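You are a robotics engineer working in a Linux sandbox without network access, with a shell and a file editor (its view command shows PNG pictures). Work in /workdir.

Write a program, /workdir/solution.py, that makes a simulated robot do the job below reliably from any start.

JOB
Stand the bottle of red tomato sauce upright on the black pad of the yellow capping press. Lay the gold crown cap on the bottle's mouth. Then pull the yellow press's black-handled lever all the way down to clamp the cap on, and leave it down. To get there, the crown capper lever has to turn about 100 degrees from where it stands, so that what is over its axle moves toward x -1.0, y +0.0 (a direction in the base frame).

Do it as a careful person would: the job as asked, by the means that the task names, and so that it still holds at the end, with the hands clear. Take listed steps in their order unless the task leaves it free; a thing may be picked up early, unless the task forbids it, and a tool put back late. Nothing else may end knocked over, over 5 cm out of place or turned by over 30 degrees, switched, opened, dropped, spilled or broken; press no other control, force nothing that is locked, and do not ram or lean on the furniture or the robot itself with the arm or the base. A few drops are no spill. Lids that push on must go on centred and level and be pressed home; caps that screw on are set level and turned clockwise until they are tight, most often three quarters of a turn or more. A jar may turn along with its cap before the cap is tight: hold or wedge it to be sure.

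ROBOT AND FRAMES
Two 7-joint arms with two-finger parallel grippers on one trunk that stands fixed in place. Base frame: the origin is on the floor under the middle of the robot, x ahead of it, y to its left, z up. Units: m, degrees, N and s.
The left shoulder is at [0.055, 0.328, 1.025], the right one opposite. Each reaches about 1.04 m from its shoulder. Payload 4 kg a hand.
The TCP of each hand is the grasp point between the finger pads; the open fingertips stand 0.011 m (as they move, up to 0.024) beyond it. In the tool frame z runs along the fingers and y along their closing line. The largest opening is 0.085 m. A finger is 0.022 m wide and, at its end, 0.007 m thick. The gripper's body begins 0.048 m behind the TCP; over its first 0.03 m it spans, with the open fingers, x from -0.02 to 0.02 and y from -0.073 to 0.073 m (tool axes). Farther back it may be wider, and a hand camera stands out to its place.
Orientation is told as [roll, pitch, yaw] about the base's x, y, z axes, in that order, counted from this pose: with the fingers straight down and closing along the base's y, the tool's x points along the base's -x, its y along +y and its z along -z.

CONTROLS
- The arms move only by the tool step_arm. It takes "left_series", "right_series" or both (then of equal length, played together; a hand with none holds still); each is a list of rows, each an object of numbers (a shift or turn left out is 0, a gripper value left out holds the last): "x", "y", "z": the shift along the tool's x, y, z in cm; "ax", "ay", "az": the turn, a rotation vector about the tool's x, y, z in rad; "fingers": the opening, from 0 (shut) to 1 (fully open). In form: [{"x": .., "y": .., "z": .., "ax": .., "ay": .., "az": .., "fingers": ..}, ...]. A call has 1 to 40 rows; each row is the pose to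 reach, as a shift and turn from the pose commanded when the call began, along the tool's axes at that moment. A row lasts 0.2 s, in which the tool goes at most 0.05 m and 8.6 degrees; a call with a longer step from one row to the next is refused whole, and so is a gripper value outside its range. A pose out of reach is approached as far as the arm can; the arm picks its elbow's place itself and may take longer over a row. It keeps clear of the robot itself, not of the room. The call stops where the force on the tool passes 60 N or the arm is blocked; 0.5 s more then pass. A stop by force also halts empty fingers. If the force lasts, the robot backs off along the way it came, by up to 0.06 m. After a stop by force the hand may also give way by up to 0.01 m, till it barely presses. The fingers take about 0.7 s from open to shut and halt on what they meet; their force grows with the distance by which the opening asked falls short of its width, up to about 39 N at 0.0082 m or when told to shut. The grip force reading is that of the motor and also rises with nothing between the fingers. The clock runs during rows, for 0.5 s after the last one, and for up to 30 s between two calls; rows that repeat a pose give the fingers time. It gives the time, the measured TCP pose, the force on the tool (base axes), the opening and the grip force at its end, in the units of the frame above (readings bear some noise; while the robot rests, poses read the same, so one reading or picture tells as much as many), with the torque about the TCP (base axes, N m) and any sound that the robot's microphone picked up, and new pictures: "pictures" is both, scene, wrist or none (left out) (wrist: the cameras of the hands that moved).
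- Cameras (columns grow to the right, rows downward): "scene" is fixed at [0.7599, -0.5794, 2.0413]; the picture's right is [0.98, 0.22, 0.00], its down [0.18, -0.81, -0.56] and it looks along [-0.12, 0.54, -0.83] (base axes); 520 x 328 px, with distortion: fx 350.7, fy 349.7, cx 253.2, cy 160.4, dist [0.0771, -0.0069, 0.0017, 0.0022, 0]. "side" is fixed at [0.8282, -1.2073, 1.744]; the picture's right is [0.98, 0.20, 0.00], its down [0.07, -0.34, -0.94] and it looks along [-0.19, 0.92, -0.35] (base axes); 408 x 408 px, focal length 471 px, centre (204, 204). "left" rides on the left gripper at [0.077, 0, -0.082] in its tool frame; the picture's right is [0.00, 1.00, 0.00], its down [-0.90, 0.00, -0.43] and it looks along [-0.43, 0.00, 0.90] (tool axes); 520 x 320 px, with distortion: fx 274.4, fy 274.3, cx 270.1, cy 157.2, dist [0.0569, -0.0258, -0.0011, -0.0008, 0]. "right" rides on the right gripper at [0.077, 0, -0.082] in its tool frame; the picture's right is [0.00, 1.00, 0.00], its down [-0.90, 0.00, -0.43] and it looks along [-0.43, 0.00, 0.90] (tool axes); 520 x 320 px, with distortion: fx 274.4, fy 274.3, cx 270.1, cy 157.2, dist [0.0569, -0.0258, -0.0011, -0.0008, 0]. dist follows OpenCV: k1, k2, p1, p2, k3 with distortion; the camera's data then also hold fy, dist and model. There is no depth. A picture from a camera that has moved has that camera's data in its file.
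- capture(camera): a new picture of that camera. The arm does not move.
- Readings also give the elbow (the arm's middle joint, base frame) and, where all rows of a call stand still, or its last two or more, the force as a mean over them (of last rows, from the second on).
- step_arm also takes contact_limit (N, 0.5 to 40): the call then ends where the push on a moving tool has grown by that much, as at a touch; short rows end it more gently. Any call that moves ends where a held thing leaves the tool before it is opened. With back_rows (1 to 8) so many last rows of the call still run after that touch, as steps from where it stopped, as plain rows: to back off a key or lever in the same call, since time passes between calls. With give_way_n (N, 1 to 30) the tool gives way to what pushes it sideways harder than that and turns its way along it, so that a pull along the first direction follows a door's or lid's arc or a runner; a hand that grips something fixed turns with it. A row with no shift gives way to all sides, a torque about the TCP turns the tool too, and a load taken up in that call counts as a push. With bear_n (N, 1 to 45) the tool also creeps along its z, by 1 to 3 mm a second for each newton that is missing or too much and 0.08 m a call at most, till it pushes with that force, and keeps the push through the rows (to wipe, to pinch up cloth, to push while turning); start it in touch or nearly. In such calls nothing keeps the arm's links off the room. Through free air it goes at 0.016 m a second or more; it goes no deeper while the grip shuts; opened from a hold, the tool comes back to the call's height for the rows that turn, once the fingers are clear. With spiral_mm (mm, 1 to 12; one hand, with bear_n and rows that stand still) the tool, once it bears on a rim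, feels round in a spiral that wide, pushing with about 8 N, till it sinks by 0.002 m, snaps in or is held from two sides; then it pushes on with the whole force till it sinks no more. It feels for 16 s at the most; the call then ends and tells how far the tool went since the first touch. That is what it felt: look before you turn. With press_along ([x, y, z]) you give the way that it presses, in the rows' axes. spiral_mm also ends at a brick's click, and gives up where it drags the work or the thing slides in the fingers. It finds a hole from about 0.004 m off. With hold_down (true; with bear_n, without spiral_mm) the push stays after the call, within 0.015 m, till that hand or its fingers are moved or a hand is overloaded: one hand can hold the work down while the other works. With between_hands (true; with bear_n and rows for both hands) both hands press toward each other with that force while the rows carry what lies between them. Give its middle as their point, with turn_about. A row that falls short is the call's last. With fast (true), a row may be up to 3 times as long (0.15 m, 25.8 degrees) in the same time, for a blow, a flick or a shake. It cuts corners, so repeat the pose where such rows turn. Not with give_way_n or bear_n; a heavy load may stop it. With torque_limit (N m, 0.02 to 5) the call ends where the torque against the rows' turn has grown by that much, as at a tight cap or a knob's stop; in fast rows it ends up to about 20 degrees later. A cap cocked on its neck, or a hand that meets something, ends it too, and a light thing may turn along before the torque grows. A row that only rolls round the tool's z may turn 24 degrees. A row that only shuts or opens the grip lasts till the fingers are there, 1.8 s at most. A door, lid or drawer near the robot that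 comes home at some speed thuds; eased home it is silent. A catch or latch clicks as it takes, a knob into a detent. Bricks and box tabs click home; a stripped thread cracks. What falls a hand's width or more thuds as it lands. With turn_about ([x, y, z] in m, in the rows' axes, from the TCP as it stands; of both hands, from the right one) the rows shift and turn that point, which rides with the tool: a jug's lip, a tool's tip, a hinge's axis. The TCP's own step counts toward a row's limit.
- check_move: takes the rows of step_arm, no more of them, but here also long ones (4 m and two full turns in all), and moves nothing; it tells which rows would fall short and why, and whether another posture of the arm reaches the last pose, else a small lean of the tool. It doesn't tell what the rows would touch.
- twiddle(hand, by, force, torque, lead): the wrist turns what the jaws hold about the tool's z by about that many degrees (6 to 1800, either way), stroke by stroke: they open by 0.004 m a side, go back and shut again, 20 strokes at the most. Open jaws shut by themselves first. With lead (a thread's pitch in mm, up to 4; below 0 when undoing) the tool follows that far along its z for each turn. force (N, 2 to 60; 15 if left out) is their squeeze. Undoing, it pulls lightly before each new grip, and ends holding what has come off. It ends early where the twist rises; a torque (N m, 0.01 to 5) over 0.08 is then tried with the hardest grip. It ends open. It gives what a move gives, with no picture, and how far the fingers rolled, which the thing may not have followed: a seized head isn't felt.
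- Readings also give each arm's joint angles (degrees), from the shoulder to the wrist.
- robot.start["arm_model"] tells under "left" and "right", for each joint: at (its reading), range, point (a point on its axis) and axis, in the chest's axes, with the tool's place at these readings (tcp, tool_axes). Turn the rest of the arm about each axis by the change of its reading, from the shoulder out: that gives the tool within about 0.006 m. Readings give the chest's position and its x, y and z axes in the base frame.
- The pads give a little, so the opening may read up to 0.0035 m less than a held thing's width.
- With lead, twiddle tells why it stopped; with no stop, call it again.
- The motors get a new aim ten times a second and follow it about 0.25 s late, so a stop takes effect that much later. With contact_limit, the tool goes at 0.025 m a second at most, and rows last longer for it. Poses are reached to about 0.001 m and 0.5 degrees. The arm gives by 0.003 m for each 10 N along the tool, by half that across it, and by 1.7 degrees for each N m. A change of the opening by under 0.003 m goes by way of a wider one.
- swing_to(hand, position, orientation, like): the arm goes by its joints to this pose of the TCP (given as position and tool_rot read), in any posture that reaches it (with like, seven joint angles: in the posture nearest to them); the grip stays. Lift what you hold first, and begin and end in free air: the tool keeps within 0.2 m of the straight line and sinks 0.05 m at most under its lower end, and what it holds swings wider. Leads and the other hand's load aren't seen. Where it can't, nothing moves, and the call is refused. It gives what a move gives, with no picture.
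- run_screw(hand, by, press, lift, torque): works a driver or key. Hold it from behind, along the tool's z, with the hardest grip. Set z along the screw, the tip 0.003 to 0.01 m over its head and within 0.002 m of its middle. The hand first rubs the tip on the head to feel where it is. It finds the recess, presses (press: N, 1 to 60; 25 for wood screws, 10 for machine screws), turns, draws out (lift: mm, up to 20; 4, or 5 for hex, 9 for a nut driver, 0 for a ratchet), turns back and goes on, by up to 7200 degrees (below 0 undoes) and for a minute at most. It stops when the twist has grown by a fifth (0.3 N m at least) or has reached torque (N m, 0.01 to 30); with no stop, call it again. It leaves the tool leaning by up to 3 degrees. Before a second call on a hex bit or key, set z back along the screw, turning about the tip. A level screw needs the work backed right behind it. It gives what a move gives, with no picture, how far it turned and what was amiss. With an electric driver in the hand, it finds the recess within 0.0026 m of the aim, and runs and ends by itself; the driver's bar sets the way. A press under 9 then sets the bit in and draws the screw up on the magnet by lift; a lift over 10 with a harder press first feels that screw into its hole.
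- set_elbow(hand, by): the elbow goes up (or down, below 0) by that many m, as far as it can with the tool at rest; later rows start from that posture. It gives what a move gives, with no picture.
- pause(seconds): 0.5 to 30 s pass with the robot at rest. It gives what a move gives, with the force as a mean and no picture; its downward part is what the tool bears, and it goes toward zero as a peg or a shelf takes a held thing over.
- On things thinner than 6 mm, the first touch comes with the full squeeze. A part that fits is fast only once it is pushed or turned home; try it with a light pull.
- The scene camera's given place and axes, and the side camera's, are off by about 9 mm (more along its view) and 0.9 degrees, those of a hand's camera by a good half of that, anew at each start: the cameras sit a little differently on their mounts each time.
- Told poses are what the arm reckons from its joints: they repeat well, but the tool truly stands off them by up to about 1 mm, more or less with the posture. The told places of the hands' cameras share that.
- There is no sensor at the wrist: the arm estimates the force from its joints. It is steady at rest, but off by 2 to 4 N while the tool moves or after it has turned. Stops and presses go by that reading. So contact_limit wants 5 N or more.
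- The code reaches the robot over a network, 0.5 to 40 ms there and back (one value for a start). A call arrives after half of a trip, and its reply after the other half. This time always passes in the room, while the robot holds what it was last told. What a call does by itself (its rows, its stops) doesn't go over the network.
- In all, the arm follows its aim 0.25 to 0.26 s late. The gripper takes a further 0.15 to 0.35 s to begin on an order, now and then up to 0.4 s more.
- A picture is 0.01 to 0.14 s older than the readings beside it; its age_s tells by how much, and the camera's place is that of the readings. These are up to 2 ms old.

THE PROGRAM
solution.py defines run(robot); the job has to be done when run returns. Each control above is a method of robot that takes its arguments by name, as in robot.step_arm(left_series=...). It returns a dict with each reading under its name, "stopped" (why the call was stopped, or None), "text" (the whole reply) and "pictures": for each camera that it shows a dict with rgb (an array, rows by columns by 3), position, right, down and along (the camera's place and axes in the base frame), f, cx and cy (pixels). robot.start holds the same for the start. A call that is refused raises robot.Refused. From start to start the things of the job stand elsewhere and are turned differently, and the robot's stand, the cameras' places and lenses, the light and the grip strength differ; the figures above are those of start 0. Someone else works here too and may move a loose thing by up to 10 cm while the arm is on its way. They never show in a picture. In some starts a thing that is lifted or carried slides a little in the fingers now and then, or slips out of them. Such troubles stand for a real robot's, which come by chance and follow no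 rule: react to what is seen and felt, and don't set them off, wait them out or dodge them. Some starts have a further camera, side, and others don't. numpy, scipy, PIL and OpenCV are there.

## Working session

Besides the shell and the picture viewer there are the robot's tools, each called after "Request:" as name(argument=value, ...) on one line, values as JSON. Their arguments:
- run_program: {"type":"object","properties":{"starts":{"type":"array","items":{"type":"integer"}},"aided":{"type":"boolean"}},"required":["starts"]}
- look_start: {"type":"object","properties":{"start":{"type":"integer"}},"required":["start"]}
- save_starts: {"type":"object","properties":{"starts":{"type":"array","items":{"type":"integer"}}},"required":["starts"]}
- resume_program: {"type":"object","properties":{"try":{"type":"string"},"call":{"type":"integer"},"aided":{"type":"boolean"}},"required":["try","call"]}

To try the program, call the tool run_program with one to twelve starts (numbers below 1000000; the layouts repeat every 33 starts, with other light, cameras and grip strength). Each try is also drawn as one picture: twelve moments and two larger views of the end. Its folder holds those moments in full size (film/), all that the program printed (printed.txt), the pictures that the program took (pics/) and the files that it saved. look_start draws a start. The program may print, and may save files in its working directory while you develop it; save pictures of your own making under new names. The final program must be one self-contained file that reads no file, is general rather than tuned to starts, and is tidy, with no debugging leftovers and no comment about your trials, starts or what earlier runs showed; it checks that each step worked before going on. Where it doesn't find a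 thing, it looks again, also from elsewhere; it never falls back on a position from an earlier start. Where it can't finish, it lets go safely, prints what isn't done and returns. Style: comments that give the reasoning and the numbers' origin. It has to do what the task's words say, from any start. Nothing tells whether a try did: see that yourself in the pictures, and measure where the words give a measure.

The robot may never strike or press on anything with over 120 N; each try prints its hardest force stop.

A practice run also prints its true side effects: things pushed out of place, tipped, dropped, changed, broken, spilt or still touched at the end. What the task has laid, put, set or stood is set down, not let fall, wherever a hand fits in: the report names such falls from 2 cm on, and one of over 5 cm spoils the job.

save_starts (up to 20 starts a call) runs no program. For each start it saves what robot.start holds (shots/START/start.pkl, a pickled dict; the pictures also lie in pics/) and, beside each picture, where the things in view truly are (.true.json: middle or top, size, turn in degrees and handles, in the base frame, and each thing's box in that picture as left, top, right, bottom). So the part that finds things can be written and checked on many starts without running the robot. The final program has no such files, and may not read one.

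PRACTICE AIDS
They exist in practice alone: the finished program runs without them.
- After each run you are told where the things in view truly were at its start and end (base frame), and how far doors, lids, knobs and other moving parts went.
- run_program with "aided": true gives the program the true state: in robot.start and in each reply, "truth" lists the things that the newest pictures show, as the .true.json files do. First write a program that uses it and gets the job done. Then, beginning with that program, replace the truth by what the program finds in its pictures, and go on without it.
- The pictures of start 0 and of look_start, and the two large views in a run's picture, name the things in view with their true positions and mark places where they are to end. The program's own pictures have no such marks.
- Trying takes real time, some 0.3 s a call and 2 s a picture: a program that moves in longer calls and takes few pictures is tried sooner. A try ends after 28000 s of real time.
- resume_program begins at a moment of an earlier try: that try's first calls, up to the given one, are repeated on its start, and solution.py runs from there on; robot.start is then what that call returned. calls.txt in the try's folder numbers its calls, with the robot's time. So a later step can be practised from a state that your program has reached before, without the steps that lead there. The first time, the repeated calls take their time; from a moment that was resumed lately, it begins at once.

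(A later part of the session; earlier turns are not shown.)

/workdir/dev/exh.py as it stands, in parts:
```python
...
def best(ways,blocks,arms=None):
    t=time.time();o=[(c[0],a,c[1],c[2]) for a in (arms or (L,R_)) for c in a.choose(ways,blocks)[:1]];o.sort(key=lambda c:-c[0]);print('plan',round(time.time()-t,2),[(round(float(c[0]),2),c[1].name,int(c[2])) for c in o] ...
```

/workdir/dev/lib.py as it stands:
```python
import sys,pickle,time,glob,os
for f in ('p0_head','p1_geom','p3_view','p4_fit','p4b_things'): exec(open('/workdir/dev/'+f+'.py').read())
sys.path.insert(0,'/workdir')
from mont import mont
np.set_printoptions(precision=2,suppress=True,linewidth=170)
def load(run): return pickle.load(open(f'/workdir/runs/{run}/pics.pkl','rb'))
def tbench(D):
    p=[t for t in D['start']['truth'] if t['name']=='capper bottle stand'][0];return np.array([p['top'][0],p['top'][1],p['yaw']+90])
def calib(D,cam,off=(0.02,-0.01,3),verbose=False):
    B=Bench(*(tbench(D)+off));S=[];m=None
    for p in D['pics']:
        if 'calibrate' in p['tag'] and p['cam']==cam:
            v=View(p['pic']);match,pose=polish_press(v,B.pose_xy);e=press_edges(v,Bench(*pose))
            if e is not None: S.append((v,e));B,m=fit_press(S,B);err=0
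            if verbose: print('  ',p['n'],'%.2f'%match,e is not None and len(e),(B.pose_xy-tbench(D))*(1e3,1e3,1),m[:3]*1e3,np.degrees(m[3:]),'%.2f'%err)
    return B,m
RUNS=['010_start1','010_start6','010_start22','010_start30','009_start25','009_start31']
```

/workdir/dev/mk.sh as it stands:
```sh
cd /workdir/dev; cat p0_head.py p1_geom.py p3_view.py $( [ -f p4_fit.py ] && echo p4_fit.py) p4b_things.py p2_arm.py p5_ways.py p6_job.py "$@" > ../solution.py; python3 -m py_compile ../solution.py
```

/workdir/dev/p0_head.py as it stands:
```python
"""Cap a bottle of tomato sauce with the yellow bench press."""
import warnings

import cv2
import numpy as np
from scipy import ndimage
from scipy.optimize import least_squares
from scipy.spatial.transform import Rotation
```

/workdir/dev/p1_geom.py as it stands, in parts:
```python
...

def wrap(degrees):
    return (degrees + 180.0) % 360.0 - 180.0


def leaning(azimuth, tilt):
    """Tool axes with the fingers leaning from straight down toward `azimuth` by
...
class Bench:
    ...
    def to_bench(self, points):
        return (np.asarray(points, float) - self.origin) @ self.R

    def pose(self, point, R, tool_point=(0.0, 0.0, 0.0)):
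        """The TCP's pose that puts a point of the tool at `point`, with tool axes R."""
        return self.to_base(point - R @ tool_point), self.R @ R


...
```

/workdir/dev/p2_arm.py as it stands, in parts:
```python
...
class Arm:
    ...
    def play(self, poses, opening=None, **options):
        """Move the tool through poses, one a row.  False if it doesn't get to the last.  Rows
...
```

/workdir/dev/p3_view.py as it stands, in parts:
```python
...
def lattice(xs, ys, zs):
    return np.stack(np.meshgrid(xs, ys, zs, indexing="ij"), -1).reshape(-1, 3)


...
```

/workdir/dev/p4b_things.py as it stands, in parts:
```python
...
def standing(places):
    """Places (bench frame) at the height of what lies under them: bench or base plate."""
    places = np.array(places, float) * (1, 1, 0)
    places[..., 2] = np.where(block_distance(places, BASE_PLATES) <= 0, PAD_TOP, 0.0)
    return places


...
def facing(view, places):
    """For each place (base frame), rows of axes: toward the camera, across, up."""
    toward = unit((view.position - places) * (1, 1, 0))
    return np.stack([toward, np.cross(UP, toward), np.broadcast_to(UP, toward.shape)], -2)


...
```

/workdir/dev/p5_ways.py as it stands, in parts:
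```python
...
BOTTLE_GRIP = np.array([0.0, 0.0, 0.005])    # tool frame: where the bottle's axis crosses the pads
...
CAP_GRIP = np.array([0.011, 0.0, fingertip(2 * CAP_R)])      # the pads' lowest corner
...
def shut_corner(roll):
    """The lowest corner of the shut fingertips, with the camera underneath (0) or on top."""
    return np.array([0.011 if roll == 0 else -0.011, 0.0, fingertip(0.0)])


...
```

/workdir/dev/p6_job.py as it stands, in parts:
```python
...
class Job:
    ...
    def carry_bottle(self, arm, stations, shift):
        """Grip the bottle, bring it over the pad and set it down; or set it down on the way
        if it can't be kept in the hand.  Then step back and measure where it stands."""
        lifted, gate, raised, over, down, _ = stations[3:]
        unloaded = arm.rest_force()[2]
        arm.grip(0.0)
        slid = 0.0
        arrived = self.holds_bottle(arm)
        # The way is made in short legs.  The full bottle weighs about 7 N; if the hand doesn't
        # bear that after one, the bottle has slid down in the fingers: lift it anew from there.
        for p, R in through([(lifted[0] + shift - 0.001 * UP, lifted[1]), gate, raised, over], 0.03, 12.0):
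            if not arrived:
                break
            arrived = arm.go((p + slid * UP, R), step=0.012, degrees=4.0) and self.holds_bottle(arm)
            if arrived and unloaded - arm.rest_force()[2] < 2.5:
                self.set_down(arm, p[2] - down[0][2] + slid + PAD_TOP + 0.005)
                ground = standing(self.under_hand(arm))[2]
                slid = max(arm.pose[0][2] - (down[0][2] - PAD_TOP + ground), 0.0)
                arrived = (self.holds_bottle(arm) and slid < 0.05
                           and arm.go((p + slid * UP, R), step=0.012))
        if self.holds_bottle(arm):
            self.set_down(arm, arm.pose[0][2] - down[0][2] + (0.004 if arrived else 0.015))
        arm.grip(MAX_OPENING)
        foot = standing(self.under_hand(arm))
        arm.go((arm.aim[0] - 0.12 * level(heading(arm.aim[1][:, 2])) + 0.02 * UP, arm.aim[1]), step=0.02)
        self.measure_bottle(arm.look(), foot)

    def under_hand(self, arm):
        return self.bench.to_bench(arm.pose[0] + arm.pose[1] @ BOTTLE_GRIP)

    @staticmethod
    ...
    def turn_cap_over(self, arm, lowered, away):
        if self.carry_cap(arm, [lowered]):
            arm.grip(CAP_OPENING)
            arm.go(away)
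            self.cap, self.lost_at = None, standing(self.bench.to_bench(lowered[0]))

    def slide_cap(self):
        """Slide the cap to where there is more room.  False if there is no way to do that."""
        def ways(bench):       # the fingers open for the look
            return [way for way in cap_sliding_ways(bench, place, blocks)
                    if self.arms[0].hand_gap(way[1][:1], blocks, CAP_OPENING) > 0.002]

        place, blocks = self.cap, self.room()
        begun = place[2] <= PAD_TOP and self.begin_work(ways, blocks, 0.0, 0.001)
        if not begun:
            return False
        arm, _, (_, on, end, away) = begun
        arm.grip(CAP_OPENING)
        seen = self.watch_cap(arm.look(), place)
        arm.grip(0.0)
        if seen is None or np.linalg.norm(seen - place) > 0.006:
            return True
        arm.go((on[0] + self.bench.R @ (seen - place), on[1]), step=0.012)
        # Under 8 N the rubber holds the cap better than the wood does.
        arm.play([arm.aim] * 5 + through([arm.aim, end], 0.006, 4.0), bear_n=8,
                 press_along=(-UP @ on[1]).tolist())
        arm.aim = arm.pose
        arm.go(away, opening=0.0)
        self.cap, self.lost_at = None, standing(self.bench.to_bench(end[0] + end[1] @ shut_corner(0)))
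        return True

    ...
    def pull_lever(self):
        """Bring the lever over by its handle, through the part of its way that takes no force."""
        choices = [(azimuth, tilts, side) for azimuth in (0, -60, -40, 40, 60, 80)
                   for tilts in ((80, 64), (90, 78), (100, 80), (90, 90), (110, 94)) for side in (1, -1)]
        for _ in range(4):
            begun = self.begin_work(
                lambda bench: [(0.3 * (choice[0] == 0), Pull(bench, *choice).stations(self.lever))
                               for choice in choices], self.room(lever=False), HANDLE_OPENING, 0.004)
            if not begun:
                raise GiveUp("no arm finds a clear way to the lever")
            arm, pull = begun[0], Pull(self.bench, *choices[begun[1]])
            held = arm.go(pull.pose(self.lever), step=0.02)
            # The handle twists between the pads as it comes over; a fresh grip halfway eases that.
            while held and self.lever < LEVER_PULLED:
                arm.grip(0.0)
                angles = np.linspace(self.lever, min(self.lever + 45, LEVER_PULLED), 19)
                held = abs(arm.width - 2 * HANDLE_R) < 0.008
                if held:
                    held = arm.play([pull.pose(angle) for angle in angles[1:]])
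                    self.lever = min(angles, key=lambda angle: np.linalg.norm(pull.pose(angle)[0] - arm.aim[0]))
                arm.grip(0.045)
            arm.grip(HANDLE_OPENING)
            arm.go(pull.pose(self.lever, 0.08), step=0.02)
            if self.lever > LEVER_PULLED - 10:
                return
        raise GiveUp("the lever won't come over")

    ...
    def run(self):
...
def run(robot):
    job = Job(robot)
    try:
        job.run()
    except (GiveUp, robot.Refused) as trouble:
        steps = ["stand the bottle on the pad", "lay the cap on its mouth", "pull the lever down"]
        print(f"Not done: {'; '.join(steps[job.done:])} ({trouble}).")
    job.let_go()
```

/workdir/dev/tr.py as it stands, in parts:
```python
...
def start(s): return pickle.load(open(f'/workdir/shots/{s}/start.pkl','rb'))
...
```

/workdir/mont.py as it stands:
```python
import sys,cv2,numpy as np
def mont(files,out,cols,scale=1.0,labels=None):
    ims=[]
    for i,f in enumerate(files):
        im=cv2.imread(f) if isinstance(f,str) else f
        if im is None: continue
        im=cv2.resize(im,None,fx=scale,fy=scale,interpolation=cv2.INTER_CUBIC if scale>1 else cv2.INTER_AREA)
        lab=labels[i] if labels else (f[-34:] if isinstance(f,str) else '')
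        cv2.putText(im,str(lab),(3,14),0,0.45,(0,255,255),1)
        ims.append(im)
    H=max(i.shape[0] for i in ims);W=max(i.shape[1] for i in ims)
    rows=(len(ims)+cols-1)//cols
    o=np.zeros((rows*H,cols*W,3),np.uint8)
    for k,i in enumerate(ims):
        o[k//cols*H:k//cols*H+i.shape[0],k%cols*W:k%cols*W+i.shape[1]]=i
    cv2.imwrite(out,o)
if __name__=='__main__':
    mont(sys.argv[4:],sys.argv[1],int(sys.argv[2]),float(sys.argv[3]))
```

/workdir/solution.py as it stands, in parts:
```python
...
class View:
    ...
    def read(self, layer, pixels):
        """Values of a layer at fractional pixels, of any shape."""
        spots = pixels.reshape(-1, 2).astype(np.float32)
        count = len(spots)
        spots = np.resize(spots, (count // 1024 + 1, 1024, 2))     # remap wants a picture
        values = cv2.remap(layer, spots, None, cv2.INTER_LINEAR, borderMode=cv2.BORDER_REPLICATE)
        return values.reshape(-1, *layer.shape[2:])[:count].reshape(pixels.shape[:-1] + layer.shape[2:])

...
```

Request:
run_program(starts=[2,16,7,18], aided=true)

```text
start 2: the program ran to its end; ended at 378 s after 231 calls; force stops 0; side effects: none; picture: runs/025_start2/film.png
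truly, at the start (base frame, m): sauce bottle middle [0.686, 0.206, 0.97], turned -82.0 degrees; capper bottle stand top [0.586, 0.56, 0.87], turned -90.0 degrees; crown cap middle [0.445, 0.683, 0.863], turned 130.0 degrees; first sauce bottle mouth top [0.686, 0.206, 1.08], turned -82.0 degrees; crown capper lever middle [0.64, 0.516, 1.407], turned to 0.0 degrees (shut 0.0, open 105.0); soap block middle [0.526, -0.26, 0.879], turned -10.0 degrees; crown capper ram middle [0.586, 0.56, 1.243], slid to 0.0 (shut 0.0, open 0.088); brass weight middle [0.486, -0.15, 0.868], turned -90.0 degrees; brass weight middle [0.536, 0.1, 0.891], turned -90.0 degrees; brass weight middle [0.536, -0.11, 0.871], turned -90.0 degrees; brass weight middle [0.536, -0.07, 0.874], turned -90.0 degrees; bottling bench cap drawer middle [0.561, 0.4, 0.752], slid to 0.0 (shut 0.0, open 0.234); brass weight middle [0.536, 0.03, 0.883], turned -90.0 degrees; brass weight middle [0.536, -0.025, 0.878], turned -90.0 degrees
truly, at the end (base frame, m): sauce bottle middle [0.586, 0.56, 0.98], turned -33.0 degrees; capper bottle stand top [0.586, 0.56, 0.87], turned -90.0 degrees; crown cap middle [-29.3, 38.45, -99.997], turned 90.0 degrees; first sauce bottle mouth top [0.586, 0.56, 1.09], turned -33.0 degrees; crown capper lever middle [0.449, 0.516, 1.247], turned to 103.2 degrees (shut 0.0, open 105.0); soap block middle [0.526, -0.26, 0.879], turned -10.0 degrees; crown capper ram middle [0.586, 0.56, 1.156], slid to 0.0865 (shut 0.0, open 0.088); brass weight middle [0.486, -0.15, 0.868], turned -90.0 degrees; brass weight middle [0.536, 0.1, 0.891], turned -90.0 degrees; brass weight middle [0.536, -0.11, 0.871], turned -90.0 degrees; brass weight middle [0.536, -0.07, 0.874], turned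 -90.0 degrees; bottling bench cap drawer middle [0.561, 0.4, 0.752], slid to 0.0 (shut 0.0, open 0.234); brass weight middle [0.536, 0.03, 0.883], turned -90.0 degrees; brass weight middle [0.536, -0.025, 0.878], turned -90.0 degrees
truly, parts that move: crown capper lever turns from 0 (shut) to 105 (open) degrees: 0 at the start, 0 to 103.3 on the way, 103.2 at the end; crown capper ram slides from 0 (shut) to 88 (open) mm: 0 at the start, 0 to 86.5 on the way, 86.5 at the end; bottling bench cap drawer slides from 0 (shut) to 234 (open) mm: 0 at the start, 0 to 0 on the way, 0 at the end; wine tap turns from 0 (shut) to 90 (open) degrees: 0 at the start, 0 to 0 on the way, 0 at the end; bottle corker ram slides from 0 (shut) to 100 (open) mm: 0 at the start, 0 to 0 on the way, 0 at the end; left balance pan slides from 0 (shut) to 20 (open) mm: 0 at the start, 0 to 0 on the way, 0 at the end; bottle corker lever turns from 0 (shut) to 105 (open) degrees: 0 at the start, 0 to 0 on the way, 0 at the end; bottling bench cork drawer slides from 0 (shut) to 234 (open) mm: 0 at the start, 0 to 0 on the way, 0 at the end
   REFUSED swing_to pull_lever/begin_work/begin/swing/swing it found no way there; nothing moved
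   REFUSED swing_to pull_lever/begin_work/begin/swing/swing it found no way there; nothing moved
calls 231 cpu 24

start 16: the program ran to its end; ended at 309 s after 179 calls; force stops 0; side effects: none; picture: runs/025_start16/film.png
truly, at the start (base frame, m): sauce bottle middle [0.429, -0.718, 0.97], turned 3.0 degrees; capper bottle stand top [0.61, -0.636, 0.87], turned 180.0 degrees; crown cap middle [0.553, -0.511, 0.863], turned 92.0 degrees; first sauce bottle mouth top [0.429, -0.718, 1.08], turned 3.0 degrees; crown capper lever middle [0.566, -0.69, 1.407], turned to 0.0 degrees (shut 0.0, open 105.0); brass weight middle [0.15, -0.586, 0.891], turned 180.0 degrees; left balance pan middle [0.085, -0.836, 0.966], slid to 0.0 (shut 0.0, open 0.02); brass weight middle [0.08, -0.586, 0.883], turned -180.0 degrees; brass weight middle [0.025, -0.586, 0.878], turned 180.0 degrees; balance beam middle [-0.04, -0.837, 0.934], turned to 0.0 degrees (shut 0.0, open 8.0); right balance pan middle [-0.165, -0.836, 0.966], slid to 0.0 (shut 0.0, open 0.02); bottling bench label drawer middle [0.01, -0.611, 0.752], slid to 0.0 (shut 0.0, open 0.234)
truly, at the end (base frame, m): sauce bottle middle [0.609, -0.635, 0.98], turned 3.0 degrees; capper bottle stand top [0.61, -0.636, 0.87], turned 180.0 degrees; crown cap middle [38.5, 29.25, -99.997], turned 158.0 degrees; first sauce bottle mouth top [0.609, -0.635, 1.09], turned 3.0 degrees; crown capper lever middle [0.566, -0.499, 1.247], turned to 103.2 degrees (shut 0.0, open 105.0); crown capper ram middle [0.61, -0.636, 1.156], slid to 0.0865 (shut 0.0, open 0.088); painted jug middle [0.438, -0.929, 1.795], turned 122.0 degrees; bottle corker lever middle [0.826, -0.695, 1.551], turned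 to 0.0 degrees (shut 0.0, open 105.0); clay jug middle [0.248, -0.928, 1.795], turned 123.0 degrees
truly, parts that move: crown capper lever turns from 0 (shut) to 105 (open) degrees: 0 at the start, 0 to 103.3 on the way, 103.2 at the end; left balance pan slides from 0 (shut) to 20 (open) mm: 0 at the start, 0 to 0 on the way, 0 at the end; balance beam turns from 0 (shut) to 8 (open) degrees: 0 at the start, 0 to 0 on the way, 0 at the end; right balance pan slides from 0 (shut) to 20 (open) mm: 0 at the start, 0 to 0 on the way, 0 at the end; bottling bench label drawer slides from 0 (shut) to 234 (open) mm: 0 at the start, 0 to 0 on the way, 0 at the end; crown capper ram slides from 0 (shut) to 88 (open) mm: 0 at the start, 0 to 86.6 on the way, 86.5 at the end; bottle corker ram slides from 0 (shut) to 100 (open) mm: 0 at the start, 0 to 0 on the way, 0 at the end; bottling bench cap drawer slides from 0 (shut) to 234 (open) mm: 0 at the start, 0 to 0 on the way, 0 at the end
calls 179 cpu 17

start 7: the program ran to its end; ended at 350 s after 211 calls; force stops 0; side effects: none; picture: runs/025_start7/film.png
truly, at the start (base frame, m): sauce bottle middle [0.591, -0.317, 0.97], turned -135.0 degrees; capper bottle stand top [0.846, -0.054, 0.87], turned -135.0 degrees; crown cap middle [0.86, 0.076, 0.863], turned -97.0 degrees; first sauce bottle mouth top [0.591, -0.317, 1.08], turned -135.0 degrees; crown capper lever middle [0.852, -0.123, 1.407], turned to 0.0 degrees (shut 0.0, open 105.0); brass weight middle [0.436, -0.393, 0.883], turned -135.0 degrees; brass weight middle [0.485, -0.344, 0.891], turned -135.0 degrees; brass weight middle [0.397, -0.432, 0.878], turned -135.0 degrees; brass weight middle [0.365, -0.464, 0.874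], turned -135.0 degrees; brass weight middle [0.337, -0.492, 0.871], turned -135.0 degrees; brass weight middle [0.273, -0.485, 0.868], turned -135.0 degrees; left balance pan middle [0.616, -0.566, 0.966], slid to 0.0 (shut 0.0, open 0.02); soap block middle [0.223, -0.591, 0.879], turned -55.0 degrees; bottling bench label drawer middle [0.404, -0.46, 0.752], slid to 0.0 (shut 0.0, open 0.234); balance beam middle [0.528, -0.655, 0.934], turned to 0.0 degrees (shut 0.0, open 8.0); right balance pan middle [0.439, -0.743, 0.966], slid to 0.0 (shut 0.0, open 0.02)
truly, at the end (base frame, m): sauce bottle middle [0.845, -0.054, 0.98], turned -105.0 degrees; capper bottle stand top [0.846, -0.054, 0.87], turned -135.0 degrees; crown cap middle [6.505, 47.871, -99.997], turned 64.0 degrees; first sauce bottle mouth top [0.845, -0.054, 1.09], turned -105.0 degrees; crown capper lever middle [0.718, 0.012, 1.247], turned to 103.2 degrees (shut 0.0, open 105.0); brass weight middle [0.436, -0.393, 0.883], turned -135.0 degrees; brass weight middle [0.485, -0.344, 0.891], turned -135.0 degrees; brass weight middle [0.397, -0.432, 0.878], turned -135.0 degrees; brass weight middle [0.365, -0.464, 0.874], turned -135.0 degrees; brass weight middle [0.337, -0.492, 0.871], turned -135.0 degrees; brass weight middle [0.273, -0.485, 0.868], turned -135.0 degrees; left balance pan middle [0.616, -0.566, 0.966], slid to 0.0 (shut 0.0, open 0.02); soap block middle [0.223, -0.591, 0.879], turned -55.0 degrees; bottling bench label drawer middle [0.404, -0.46, 0.752], slid to 0.0 (shut 0.0, open 0.234); balance beam middle [0.528, -0.655, 0.934], turned to 0.0 degrees (shut 0.0, open 8.0); right balance pan middle [0.439, -0.743, 0.966], slid to 0.0 (shut 0.0, open 0.02)
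truly, parts that move: crown capper lever turns from 0 (shut) to 105 (open) degrees: 0 at the start, 0 to 103.2 on the way, 103.2 at the end; left balance pan slides from 0 (shut) to 20 (open) mm: 0 at the start, 0 to 0 on the way, 0 at the end; bottling bench label drawer slides from 0 (shut) to 234 (open) mm: 0 at the start, 0 to 0 on the way, 0 at the end; balance beam turns from 0 (shut) to 8 (open) degrees: 0 at the start, 0 to 0 on the way, 0 at the end; right balance pan slides from 0 (shut) to 20 (open) mm: 0 at the start, 0 to 0 on the way, 0 at the end; crown capper ram slides from 0 (shut) to 88 (open) mm: 0 at the start, 0 to 86.5 on the way, 86.5 at the end; bottle corker ram slides from 0 (shut) to 100 (open) mm: 0 at the start, 0 to 0 on the way, 0 at the end; bottling bench cap drawer slides from 0 (shut) to 234 (open) mm: 0 at the start, 0 to 0 on the way, 0 at the end
   STOP #119 t=190 lay_cap/tc/turn_cap_over/carry_cap/pl stopped in row 4 (right hand): the held thing left the tool; the commanded pose is now the measured one [[3.5, 2.5, -1.6]]
calls 211 cpu 20

start 18: the program ran to its end; ended at 479 s after 272 calls; force stops 0; side effects: none; picture: runs/025_start18/film.png
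truly, at the start (base frame, m): sauce bottle middle [0.65, -0.222, 0.97], turned 127.0 degrees; capper bottle stand top [0.736, -0.04, 0.87], turned -90.0 degrees; crown cap middle [0.701, 0.133, 0.863], turned 15.0 degrees; first sauce bottle mouth top [0.65, -0.222, 1.08], turned 127.0 degrees; crown capper lever middle [0.79, -0.084, 1.407], turned to 0.0 degrees (shut 0.0, open 105.0); brass weight middle [0.686, -0.5, 0.891], turned -90.0 degrees
truly, at the end (base frame, m): sauce bottle middle [0.735, -0.039, 0.98], turned 142.0 degrees; capper bottle stand top [0.736, -0.04, 0.87], turned -90.0 degrees; crown cap middle [-29.15, 37.85, -99.997], turned 135.0 degrees; first sauce bottle mouth top [0.735, -0.039, 1.09], turned 142.0 degrees; crown capper lever middle [0.599, -0.084, 1.247], turned to 103.2 degrees (shut 0.0, open 105.0); brass weight middle [0.686, -0.5, 0.891], turned -90.0 degrees
truly, parts that move: crown capper lever turns from 0 (shut) to 105 (open) degrees: 0 at the start, 0 to 103.3 on the way, 103.2 at the end; crown capper ram slides from 0 (shut) to 88 (open) mm: 0 at the start, 0 to 86.5 on the way, 86.5 at the end; bottle corker ram slides from 0 (shut) to 100 (open) mm: 0 at the start, 0 to 0 on the way, 0 at the end; bottling bench cap drawer slides from 0 (shut) to 234 (open) mm: 0 at the start, 0 to 0 on the way, 0 at the end; bottling bench cork drawer slides from 0 (shut) to 234 (open) mm: 0 at the start, 0 to 0 on the way, 0 at the end; bottle corker lever turns from 0 (shut) to 105 (open) degrees: 0 at the start, 0 to 0 on the way, 0 at the end; right balance pan slides from 0 (shut) to 20 (open) mm: 0 at the start, 0 to 0 on the way, 0 at the end; balance beam turns from 0 (shut) to 8 (open) degrees: 0 at the start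, 0 to 0 on the way, 0 at the end
calls 272 cpu 29
```

```bash
cd /workdir; python3 rs.py 025 | sed 's/ n=[0-9] wine \[[^]]*\]//g' | cut -c1-520; grep -h "measure_cap" runs/025_start18/detail.txt runs/025_start7/detail.txt | cut -c1-140
```

```text
025_2 call[-0. 0.1 -0. ] L call[0. 0.1 -0. ] B[2 0 10]e[1. 0.2 0. ] B[0 0 10]e[0.3 0.5 0. ] L DROP L TURN L TURN L chk[0.3 -0.9 0. ] C[0 0 230]e[-0.1 0.6 0. ] P103.6 | ing/swing it found no way there; nothing moved /    REFUSED swing_to pull_lever/begin_work/begin/swing/swing it found no way there; nothing moved / calls 231 cpu 24
025_7 calr[-1.3 0.9 -0.3] L L L calr[-1.8 0.9 -0.4] B[-1 -1 10]e[2. 0.7 0. ] L STOP! DROP TURN L APP! c? APP! L chk[1.4 -0.1 0. ] C[-1 -1 230]e[1.4 0.2 0. ] call[2. 0.5 0. ] P103.3 | ap_over/carry_cap/pl stopped in row 4 (right hand): the held thing left the tool; the commanded pose is now the measured one [[3.5, 2.5, -1.6]] / calls 211 cpu 20
025_16 calr[-0.8 0.1 -360.2] L calr[-0.8 0.1 -360.1] B[-1 -1 10]e[1.5 1.3 0. ] L TURN L TURN L chk[1.6 0.9 0. ] C[-1 -0 230]e[2.9 0.2 0. ] P103.6 | calls 179 cpu 17
025_18 calr[0.4 0.2 -0.1] L calr[-0.3 0. -0.2] B[-1 1 10]e[1.3 -0.7 0. ] L call[0.1 -0.6 -0. ] DROP L c? L TURN L c? APP! L TURN L chk[0.6 0.5 0. ] C[0 -1 230]e[2.1 0.6 0. ] P103.6 | calls 272 cpu 29
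#91 t=143 measure_cap [-36.5 172.7   0. ]  true [-35. 173.   0.] tilt 0 err [-1.5 -0.3 -0. ] (0.1s)
#146 t=237 measure_cap None FLIP true [-38. 173.   0.] tilt 0 (0.4s)
#149 t=241 measure_cap [-38.1 173.9   0. ]  true [-38. 173.   0.] tilt 0 err [-0.1  0.9 -0. ] (0.4s)
#174 t=292 measure_cap [-129.4  123.2    0. ]  true [-132.  124.    0.] tilt 180 err [ 2.6 -0.8 -0. ] (0.1s)
#178 t=299 measure_cap [-133.8  126.     0. ] FLIP true [-132.  124.    0.] tilt 180 err [-1.8  2.  -0. ] (0.1s)
#180 t=301 measure_cap None FLIP true [-132.  124.    0.] tilt 180 (0.2s)
#185 t=307 measure_cap [-133.8  126.     0. ] FLIP true [-132.  124.    0.] tilt 180 err [-1.8  2.  -0. ] (0.1s)
#190 t=318 measure_cap [-134.  124.    0.] FLIP true [-132.  124.    0.] tilt 180 err [-2.  0. -0.] (0.1s)
#192 t=320 measure_cap [-133.8  124.     0. ] FLIP true [-132.  124.    0.] tilt 180 err [-1.8  0.  -0. ] (0.1s)
#207 t=348 measure_cap [-137.4  123.2    0. ]  true [-137.  122.    0.] tilt 0 err [-0.4  1.2 -0. ] (0.0s)
#212 t=356 measure_cap [-137.3  123.1    0. ]  true [-137.  122.    0.] tilt 0 err [-0.3  1.1 -0. ] (0.1s)
#214 t=358 measure_cap [-136.4  122.8    0. ]  true [-137.  122.    0.] tilt 0 err [ 0.6  0.8 -0. ] (0.1s)
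#227 t=374 measure_cap [  2.1  -0.4 230. ]  true [  0.  -1. 230.] tilt 0 err [2.1 0.6 0. ] (0.0s)
#105 t=162 measure_cap [-81.7 101.4   0. ]  true [-82. 102.   0.] tilt 0 err [ 0.3 -0.4 -0. ] (0.1s)
#109 t=168 measure_cap [-81.9 101.8   0. ]  true [-82. 102.   0.] tilt 0 err [ 0.1  0.  -0. ] (0.1s)
#111 t=170 measure_cap [-81.7 102.1   0. ]  true [-82. 102.   0.] tilt 0 err [ 0.4  0.3 -0. ] (0.1s)
#125 t=200 measure_cap [ -95.4 -184.5    0. ]  true [ -98. -183.    0.] tilt 0 err [ 2.9 -1.3 -0. ] (0.4s)
#130 t=210 measure_cap [ -95.3 -183.1    0. ]  true [ -98. -183.    0.] tilt 0 err [ 3.   0.1 -0. ] (0.0s)
#132 t=212 measure_cap [ -99.2 -208.1    0. ]  true [-103. -215.    0.] tilt 0 err [ 4.1  6.9 -0. ] (0.2s)
#136 t=216 measure_cap None  true [-110. -257.    0.] tilt 0 (0.2s)
#140 t=222 measure_cap [-107.5 -257.6    0. ]  true [-110. -257.    0.] tilt 0 err [ 2.8 -0.2 -0. ] (0.4s)
#144 t=228 measure_cap [-107.1 -257.3    0. ]  true [-110. -257.    0.] tilt 0 err [ 3.2  0.1 -0. ] (0.1s)
#146 t=230 measure_cap [-106.9 -257.1    0. ]  true [-110. -257.    0.] tilt 0 err [ 3.4  0.3 -0. ] (0.1s)
#159 t=247 measure_cap [  0.7  -0.5 230. ]  true [ -1.  -1. 230.] tilt 0 err [1.4 0.2 0. ] (0.1s)
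```

```bash
cd /workdir; for s in 2 18; do grep -B7 "carry_cap False" runs/025_start$s/detail.txt | cut -c1-150; cat runs/025_start$s/printed.txt | cut -c1-150; done; sed -n 128,143p runs/025_start18/calls.txt
```

```text
       fit_cap 0.39 [-148.5  125.     1.2] F
#129 t=181 measure_cap [-142.   122.8    0. ]  true [-141.  123.    0.] tilt 0 err [-1.  -0.2 -0. ] (0.1s)
       fit_cap 0.84 [-139.9  122.    -0.5] 
       fit_cap 0.04 [-152.1  126.6    1.2] F
#131 t=183 measure_cap [-139.9  122.     0. ]  true [-141.  123.    0.] tilt 0 err [ 1.1 -1.  -0. ] (0.1s)
#132 t=184 approach [ 1.1 -0.3  0. ] (0.2s)
       grip 0.0
#135 t=188 carry_cap False w=0.0436 (0.0s)
   REFUSED swing_to pull_lever/begin_work/begin/swing/swing it found no way there; nothing moved
   REFUSED swing_to pull_lever/begin_work/begin/swing/swing it found no way there; nothing moved
calls 231 cpu 24
       press_edges None
       press_edges 231
       finger_edges 48
#124 t=204 calibrate left True [ 0.1 -0.6 -0. ] n=4 wine [285. 402.  10. 107.]
#133 t=222 begin_work ('left', 13) (4.1s)
#137 t=225 approach [0. 0. 0.] (0.0s)
       grip 0.0314
#141 t=229 carry_cap False w=0.0442 (0.0s)
calls 272 cpu 29
128 212.1 s swing_to
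129 214.3 s swing_to
130 216.5 s swing_to
131 218.7 s swing_to
132 220.9 s swing_to
133 221.7 s step_arm
134 221.7 s capture
135 223.6 s step_arm
136 223.6 s capture
137 224.8 s step_arm
138 226.1 s step_arm
139 227.0 s step_arm
140 228.6 s step_arm
141 229.3 s step_arm
142 229.3 s capture
143 233.2 s swing_to
```

```bash
cd /workdir; grep -A12 "carry_cap False" runs/025_start2/detail.txt | cut -c1-150; cd dev; cat > c35.py <<'EOF'
from lib import *
ims=[];labs=[]
for run,ns in(('025_start2',(129,131,136,137,138,139,140)),('025_start18',(134,136,142,146,149))):
    D=load(run)
    for p in D['pics']:
        if p['n'] in ns and p['pose']:
            ims.append(p['pic']['rgb'][...,::-1].copy());t=p['truth'].get('crown cap');labs.append('%s %d'%(run[9:],p['n']));print(run,p['n'],p['pose'][0],t and t['centre'])
mont(ims,'/workdir/v/a.png',3,1,labs)
EOF
python3 c35.py
```

```text
#135 t=188 carry_cap False w=0.0436 (0.0s)
#137 t=194 begin_work ('left', 120) (0.6s)
#138 t=194 look_at  (0.7s)
       fit_cap 0.10 [-140.7  109.5    0.1] 
       fit_cap 0.09 [-151.7  112.5    0.2] F
       cap_spots 0.62[-78. 116.] 0.30[322. 488.] 0.25[-74.  32.]
       fit_cap 0.66 [-82.3 115.5   0.9] 
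       fit_cap 0.09 [-93.  113.6   1.9] F
       fit_cap 0.14 [-76.7  34.3  10. ] 
       fit_cap 0.18 [-75.5  15.4   9.9] F
#138 t=194 measure_cap [-82.3 115.5   0. ]  true [-80. 117.   0.] tilt 0 err [-2.3 -1.5 -0. ] (0.3s)
#141 t=200 begin_work ('left', 156) (1.9s)
       fit_cap 0.72 [-79.8 116.4   0.3] 
025_start2 129 [0.4  0.7  0.98] [0.445, 0.683, 0.863]
025_start2 131 [0.44 0.69 0.92] [0.445, 0.683, 0.863]
025_start2 138 [0.36 0.66 0.97] [0.506, 0.677, 0.863]
025_start18 134 [0.71 0.18 0.98] [0.701, 0.133, 0.863]
025_start18 136 [0.7  0.14 0.92] [0.701, 0.133, 0.863]
025_start18 146 [0.65 0.21 0.97] [0.698, 0.133, 0.863]
025_start18 149 [0.63 0.14 0.99] [0.698, 0.133, 0.863]
```

View /workdir/v/a.png

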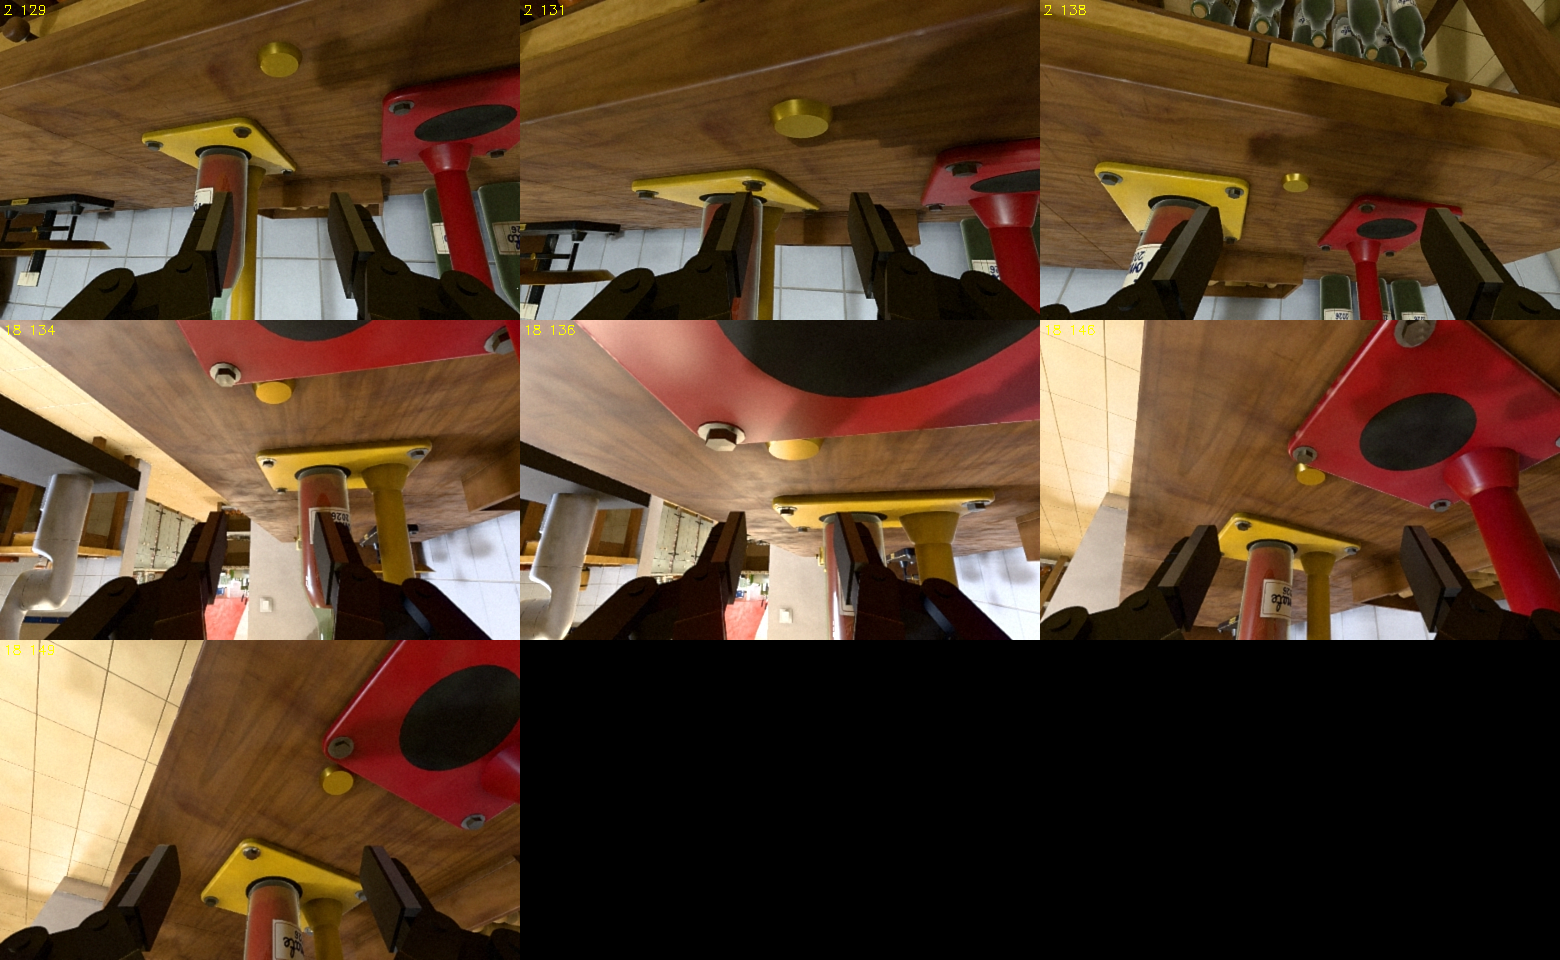

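```bash
cd /workdir/dev; mkdir -p old/v7; cp p*.py old/v7/; sh mk.sh; cd ..; wc solution.py; python3 -m pyflakes solution.py 2>&1 | head; awk 'length>108{print FILENAME":"FNR": "length}' dev/p*.py | wc -l; awk 'length>108{print FILENAME":"FNR": "$0}' dev/p*.py; python3 - <<'EOF'
import ast,re
src=open('/workdir/solution.py').read();t=ast.parse(src)
names=set()
for n in ast.walk(t):
    if isinstance(n,(ast.FunctionDef,ast.ClassDef)): names.add(n.name)
    if isinstance(n,ast.Name) and isinstance(n.ctx,ast.Store): names.add(n.id)
    if isinstance(n,ast.Attribute) and isinstance(n.ctx,ast.Store): names.add(n.attr)
loads={n.id for n in ast.walk(t) if isinstance(n,ast.Name) and isinstance(n.ctx,ast.Load)}|{n.attr for n in ast.walk(t) if isinstance(n,ast.Attribute) and isinstance(n.ctx,ast.Load)}
print('unused',sorted(names-loads))
for f in ast.walk(t):
    if isinstance(f,ast.FunctionDef):
        st={n.id for n in ast.walk(f) if isinstance(n,ast.Name) and isinstance(n.ctx,ast.Store)}|{a.arg for a in f.args.args}
        ld={n.id for n in ast.walk(f) if isinstance(n,ast.Name) and isinstance(n.ctx,ast.Load)}
        u=st-ld-{'_','self'}
        if u: print(f.name,u)
print([m.start() for m in re.finditer(r'\n\n\n\n',src)], re.findall(r'[^\n]\n\n(?:def|class|# ---)[^\n]*',src)[:10])
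EOF
```

```text
 1788 11544 92308 solution.py
python3.13: No module named pyflakes
5
dev/p4_fit.py:57:             found.append(np.c_[bench.to_bench(points), normals, (pixels * normals).sum(1) + distance][clear])
dev/p4b_things.py:85:     shifts = lattice(np.arange(-0.04, 0.041, 0.004), np.arange(-0.016, 0.017, 0.001), 0.0) @ facing(view, foot)
dev/p6_job.py:200:             targets += list(lattice((-0.08, 0.18), (0.13, -0.17, 0.4, -0.45), 0.0)) + [np.array([-0.1, -0.7, 0.0])]
dev/p6_job.py:416:                 self.cap, self.lost_at = None, standing(self.bench.to_bench(arm.pose[0] + arm.pose[1] @ CAP_GRIP))
dev/p6_job.py:504:                     self.lever = min(angles, key=lambda angle: np.linalg.norm(pull.pose(angle)[0] - arm.aim[0]))
unused ['_', '__init__', 'wrap']
[14769, 28442] ['n\n\n# ------------------------------------------------------------------ measures']
```

```bash
cd /workdir/dev; python3 - <<'EOF'
def edit(f,*pairs):
    s=open(f).read()
    for a,b in pairs:
        assert s.count(a)==1,(f,a,s.count(a))
        s=s.replace(a,b)
    open(f,'w').write(s)
edit('p0_head.py',('"""Cap a bottle of tomato sauce with the yellow bench press."""','''"""Cap a bottle of tomato sauce with the yellow bench press.

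The press is found first.  Pictures of it from a hand give both the bench's place and the
way that hand's camera sits on its mount.  For each step the program then lists the ways in
which a hand could do it, keeps those that stay clear of the room and that an arm can follow,
and takes the best.  The bottle and the cap are measured again and again while the hand closes
in, and once more after they are let go; the lever's stop is felt.  A step that hasn't worked
is done anew from where the things are then.
"""'''))
edit('p1_geom.py',('''def wrap(degrees):
    return (degrees + 180.0) % 360.0 - 180.0


''',''))
edit('p4_fit.py',('''            found.append(np.c_[bench.to_bench(points), normals, (pixels * normals).sum(1) + distance][clear])
''','''            along = (pixels * normals).sum(1) + distance
            found.append(np.c_[bench.to_bench(points), normals, along][clear])
'''))
edit('p4b_things.py',('''    shifts = lattice(np.arange(-0.04, 0.041, 0.004), np.arange(-0.016, 0.017, 0.001), 0.0) @ facing(view, foot)
''','''    nearer, aside = np.arange(-0.04, 0.041, 0.004), np.arange(-0.016, 0.017, 0.001)
    shifts = lattice(nearer, aside, 0.0) @ facing(view, foot)
'''))
edit('p6_job.py',('''            targets += list(lattice((-0.08, 0.18), (0.13, -0.17, 0.4, -0.45), 0.0)) + [np.array([-0.1, -0.7, 0.0])]
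''','''            targets += list(lattice((-0.08, 0.18), (0.13, -0.17, 0.4, -0.45), 0.0))
            targets.append(np.array([-0.1, -0.7, 0.0]))       # before the scales
'''),
('''self.cap, self.lost_at = None, standing(self.bench.to_bench(arm.pose[0] + arm.pose[1] @ CAP_GRIP))''','''self.cap, self.lost_at = None, self.under(arm.pose, CAP_GRIP)'''),
('''ground = standing(self.under_hand(arm))[2]''','''ground = self.under(arm.pose, BOTTLE_GRIP)[2]'''),
('''foot = standing(self.under_hand(arm))''','''foot = self.under(arm.pose, BOTTLE_GRIP)'''),
('''    def under_hand(self, arm):
        return self.bench.to_bench(arm.pose[0] + arm.pose[1] @ BOTTLE_GRIP)
''','''    def under(self, pose, tool_point):
        """The place on the bench or a base plate under that point of the tool."""
        return standing(self.bench.to_bench(pose[0] + pose[1] @ tool_point))
'''),
('''self.cap, self.lost_at = None, standing(self.bench.to_bench(lowered[0]))''','''self.cap, self.lost_at = None, self.under(lowered, CAP_GRIP)'''),
('''self.cap, self.lost_at = None, standing(self.bench.to_bench(end[0] + end[1] @ shut_corner(0)))''','''self.cap, self.lost_at = None, self.under(end, shut_corner(0))'''),
('''                    held = arm.play([pull.pose(angle) for angle in angles[1:]])
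                    self.lever = min(angles, key=lambda angle: np.linalg.norm(pull.pose(angle)[0] - arm.aim[0]))
''','''                    arc = [pull.pose(angle) for angle in angles]
                    held = arm.play(arc[1:])
                    reached = arm.aim[0] if held else arm.pose[0]
                    self.lever = angles[np.argmin([np.linalg.norm(p - reached) for p, _ in arc])]
'''),
('''    except (GiveUp, robot.Refused) as trouble:
''','''    except Exception as trouble:       # whatever it is, the hand must still let go safely
'''))
for f in('p1_geom.py','p2_arm.py','p3_view.py','p4_fit.py','p4b_things.py','p5_ways.py','p6_job.py'):
    s=open(f).read().strip('\n')+'\n';open(f,'w').write(('\n' if f=='p1_geom.py' else '\n\n')+s)
s=open('p0_head.py').read().strip('\n')+'\n';open('p0_head.py','w').write(s)
EOF
echo 'def wrap(degrees): return (degrees + 180.0) % 360.0 - 180.0' >> lib.py
sh mk.sh; cd ..; python3 - <<'EOF'
import re
src=open('/workdir/solution.py').read()
print(len(re.findall(r'\n\n\n\n',src)),re.findall(r'[^\n]\n\n(?:def|class|# ---)[^\n]*',src),max(map(len,src.split('\n'))),re.findall(r'open\(|pickle|truth|print\(',src))
EOF
sed -n 1,22p solution.py; tail -48 solution.py; cd dev; sed -n 1,30p h1.py
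```

```text
0 ['n\n\n# ------------------------------------------------------------------ measures'] 108 ['print(']
"""Cap a bottle of tomato sauce with the yellow bench press.

The press is found first.  Pictures of it from a hand give both the bench's place and the
way that hand's camera sits on its mount.  For each step the program then lists the ways in
which a hand could do it, keeps those that stay clear of the room and that an arm can follow,
and takes the best.  The bottle and the cap are measured again and again while the hand closes
in, and once more after they are let go; the lever's stop is felt.  A step that hasn't worked
is done anew from where the things are then.
"""
import warnings

import cv2
import numpy as np
from scipy import ndimage
from scipy.optimize import least_squares
from scipy.spatial.transform import Rotation

# ------------------------------------------------------------------ measures
# Lengths are in metres.  The "bench frame" has its origin on the bench top under
# the middle of the yellow press's pad, x toward the press's column and z up.
BENCH_Z = 0.86            # bench top over the floor
PAD_TOP, PAD_R = 0.010, 0.035
                   step=0.005, contact_limit=15)
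            # The arm yields by up to 0.001 m a newton this way, so the aim runs on 0.06 m past
            # the stop.  It is one call, for the limit counts from the call's beginning.
            arm.play([push.pose(angle) for angle in np.linspace(push.angle(arm.aim), LEVER_DOWN + 14, 40)],
                     contact_limit=force)
            met, angle = arm.stopped, push.angle(arm.pose)
            if met:
                self.lever = min(angle, LEVER_DOWN)
            arm.go(*[push.pose(self.lever - back) for back in (7, 14)], step=0.015)
            if met and abs(angle - LEVER_DOWN) < 3:
                return
        raise GiveUp("the lever doesn't go all the way down")

    # ---- all of it
    def run(self):
        self.find_press()
        for _ in range(3):
            self.done = 0
            self.stand_bottle()
            self.done = 1
            if self.lay_cap():
                break
        else:
            raise GiveUp("the bottle doesn't stay on the pad")
        self.done = 2
        self.pull_lever()
        self.press_lever()
        self.done = 3

    def let_go(self):
        """Set down whatever is still held, and take the arm out of the way."""
        arm = self.working
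        if arm and arm.opening == 0 and arm.width > 0.01:
            if self.done < 2:
                self.set_down(arm, arm.pose[0][2] - BENCH_Z)
            arm.grip(MAX_OPENING)
            arm.shift(-0.08 * arm.aim[1][:, 2])
        self.park()


def run(robot):
    job = Job(robot)
    try:
        job.run()
    except Exception as trouble:       # whatever it is, the hand must still let go safely
        steps = ["stand the bottle on the pad", "lay the cap on its mouth", "pull the lever down"]
        print(f"Not done: {'; '.join(steps[job.done:])} ({trouble}).")
    job.let_go()
# kinematics-only harness: runs the planning of all steps with made-up perception
import sys,time
for f in ('p0_head','p1_geom','p3_view','p4_fit','p4b_things','p2_arm','p5_ways','p6_job'): exec(open('/workdir/dev/'+f+'.py').read())
import tr
np.set_printoptions(precision=3,suppress=True,linewidth=170)
class Fake:
    class Refused(Exception): pass
    def __init__(s,st):
        s.start=tr.start(st);S=s.start;s.ch={n:Chain(S['arm_model'][n],S['chest position'],S['chest axes']) for n in('left','right')}
        s.q={n:np.radians(S[n+'_joint angles']) for n in s.ch};s.w={n:0.085 for n in s.ch};s.calls=0;s.hook=None
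    def reply(s,stopped=None):
        r={'stopped':stopped};s.calls+=1
        for n in s.ch:
            p,R,_,_=s.ch[n].forward(s.q[n][None])
            with warnings.catch_warnings():
                warnings.simplefilter('ignore');e=Rotation.from_matrix(R[0]@TOOL_DOWN).as_euler('xyz',degrees=True)
            r.update({n+'_position':p[0],n+'_tool_rot':e,n+'_joint angles':np.degrees(s.q[n]),n+'_grip_width':s.w[n],n+'_contact_force':np.zeros(3)})
        return r
    def swing_to(s,hand,position,orientation,like): s.q[hand]=np.radians(like);return s.reply()
    def pause(s,seconds): return s.reply()
    def step_arm(s,**k):
        n='left' if 'left_series' in k else 'right';c=s.ch[n];p,R,_,_=c.forward(s.q[n][None]);p,R=p[0],R[0]
        for r in k[n+'_series']:
            P=p+R@np.array([r['x'],r['y'],r['z']])/100;Q=R@turn([r['ax'],r['ay'],r['az']])
            s.q[n]=c.solve(s.q[n][None],P[None],Q[None],5,damping=0.003)[0][0]
            if 'fingers' in r: s.w[n]=r['fingers']*0.085
        return s.reply()
def mk(st,err=(0,0,0)):
    r=Fake(st);J=Job(r);T=tr.truth(st);p=T['capper bottle stand'];TB=Bench(p['top'][0],p['top'][1],p['yaw']+90)
    b=TB.to_bench(T['sauce bottle']['centre'])*(1,1,0);c=TB.to_bench(T['crown cap']['centre'])*(1,1,0)
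```

```bash
cd /workdir/dev; sh mk.sh; cd ..; wc -l solution.py; python3 -c "import ast;ast.parse(open('solution.py').read());print('ok')"; grep -n "print(\|open(\|truth" solution.py; ls runs | tail -3
```

```text
1796 solution.py
ok
1795:        print(f"Not done: {'; '.join(steps[job.done:])} ({trouble}).")
025_start18
025_start2
025_start7
```

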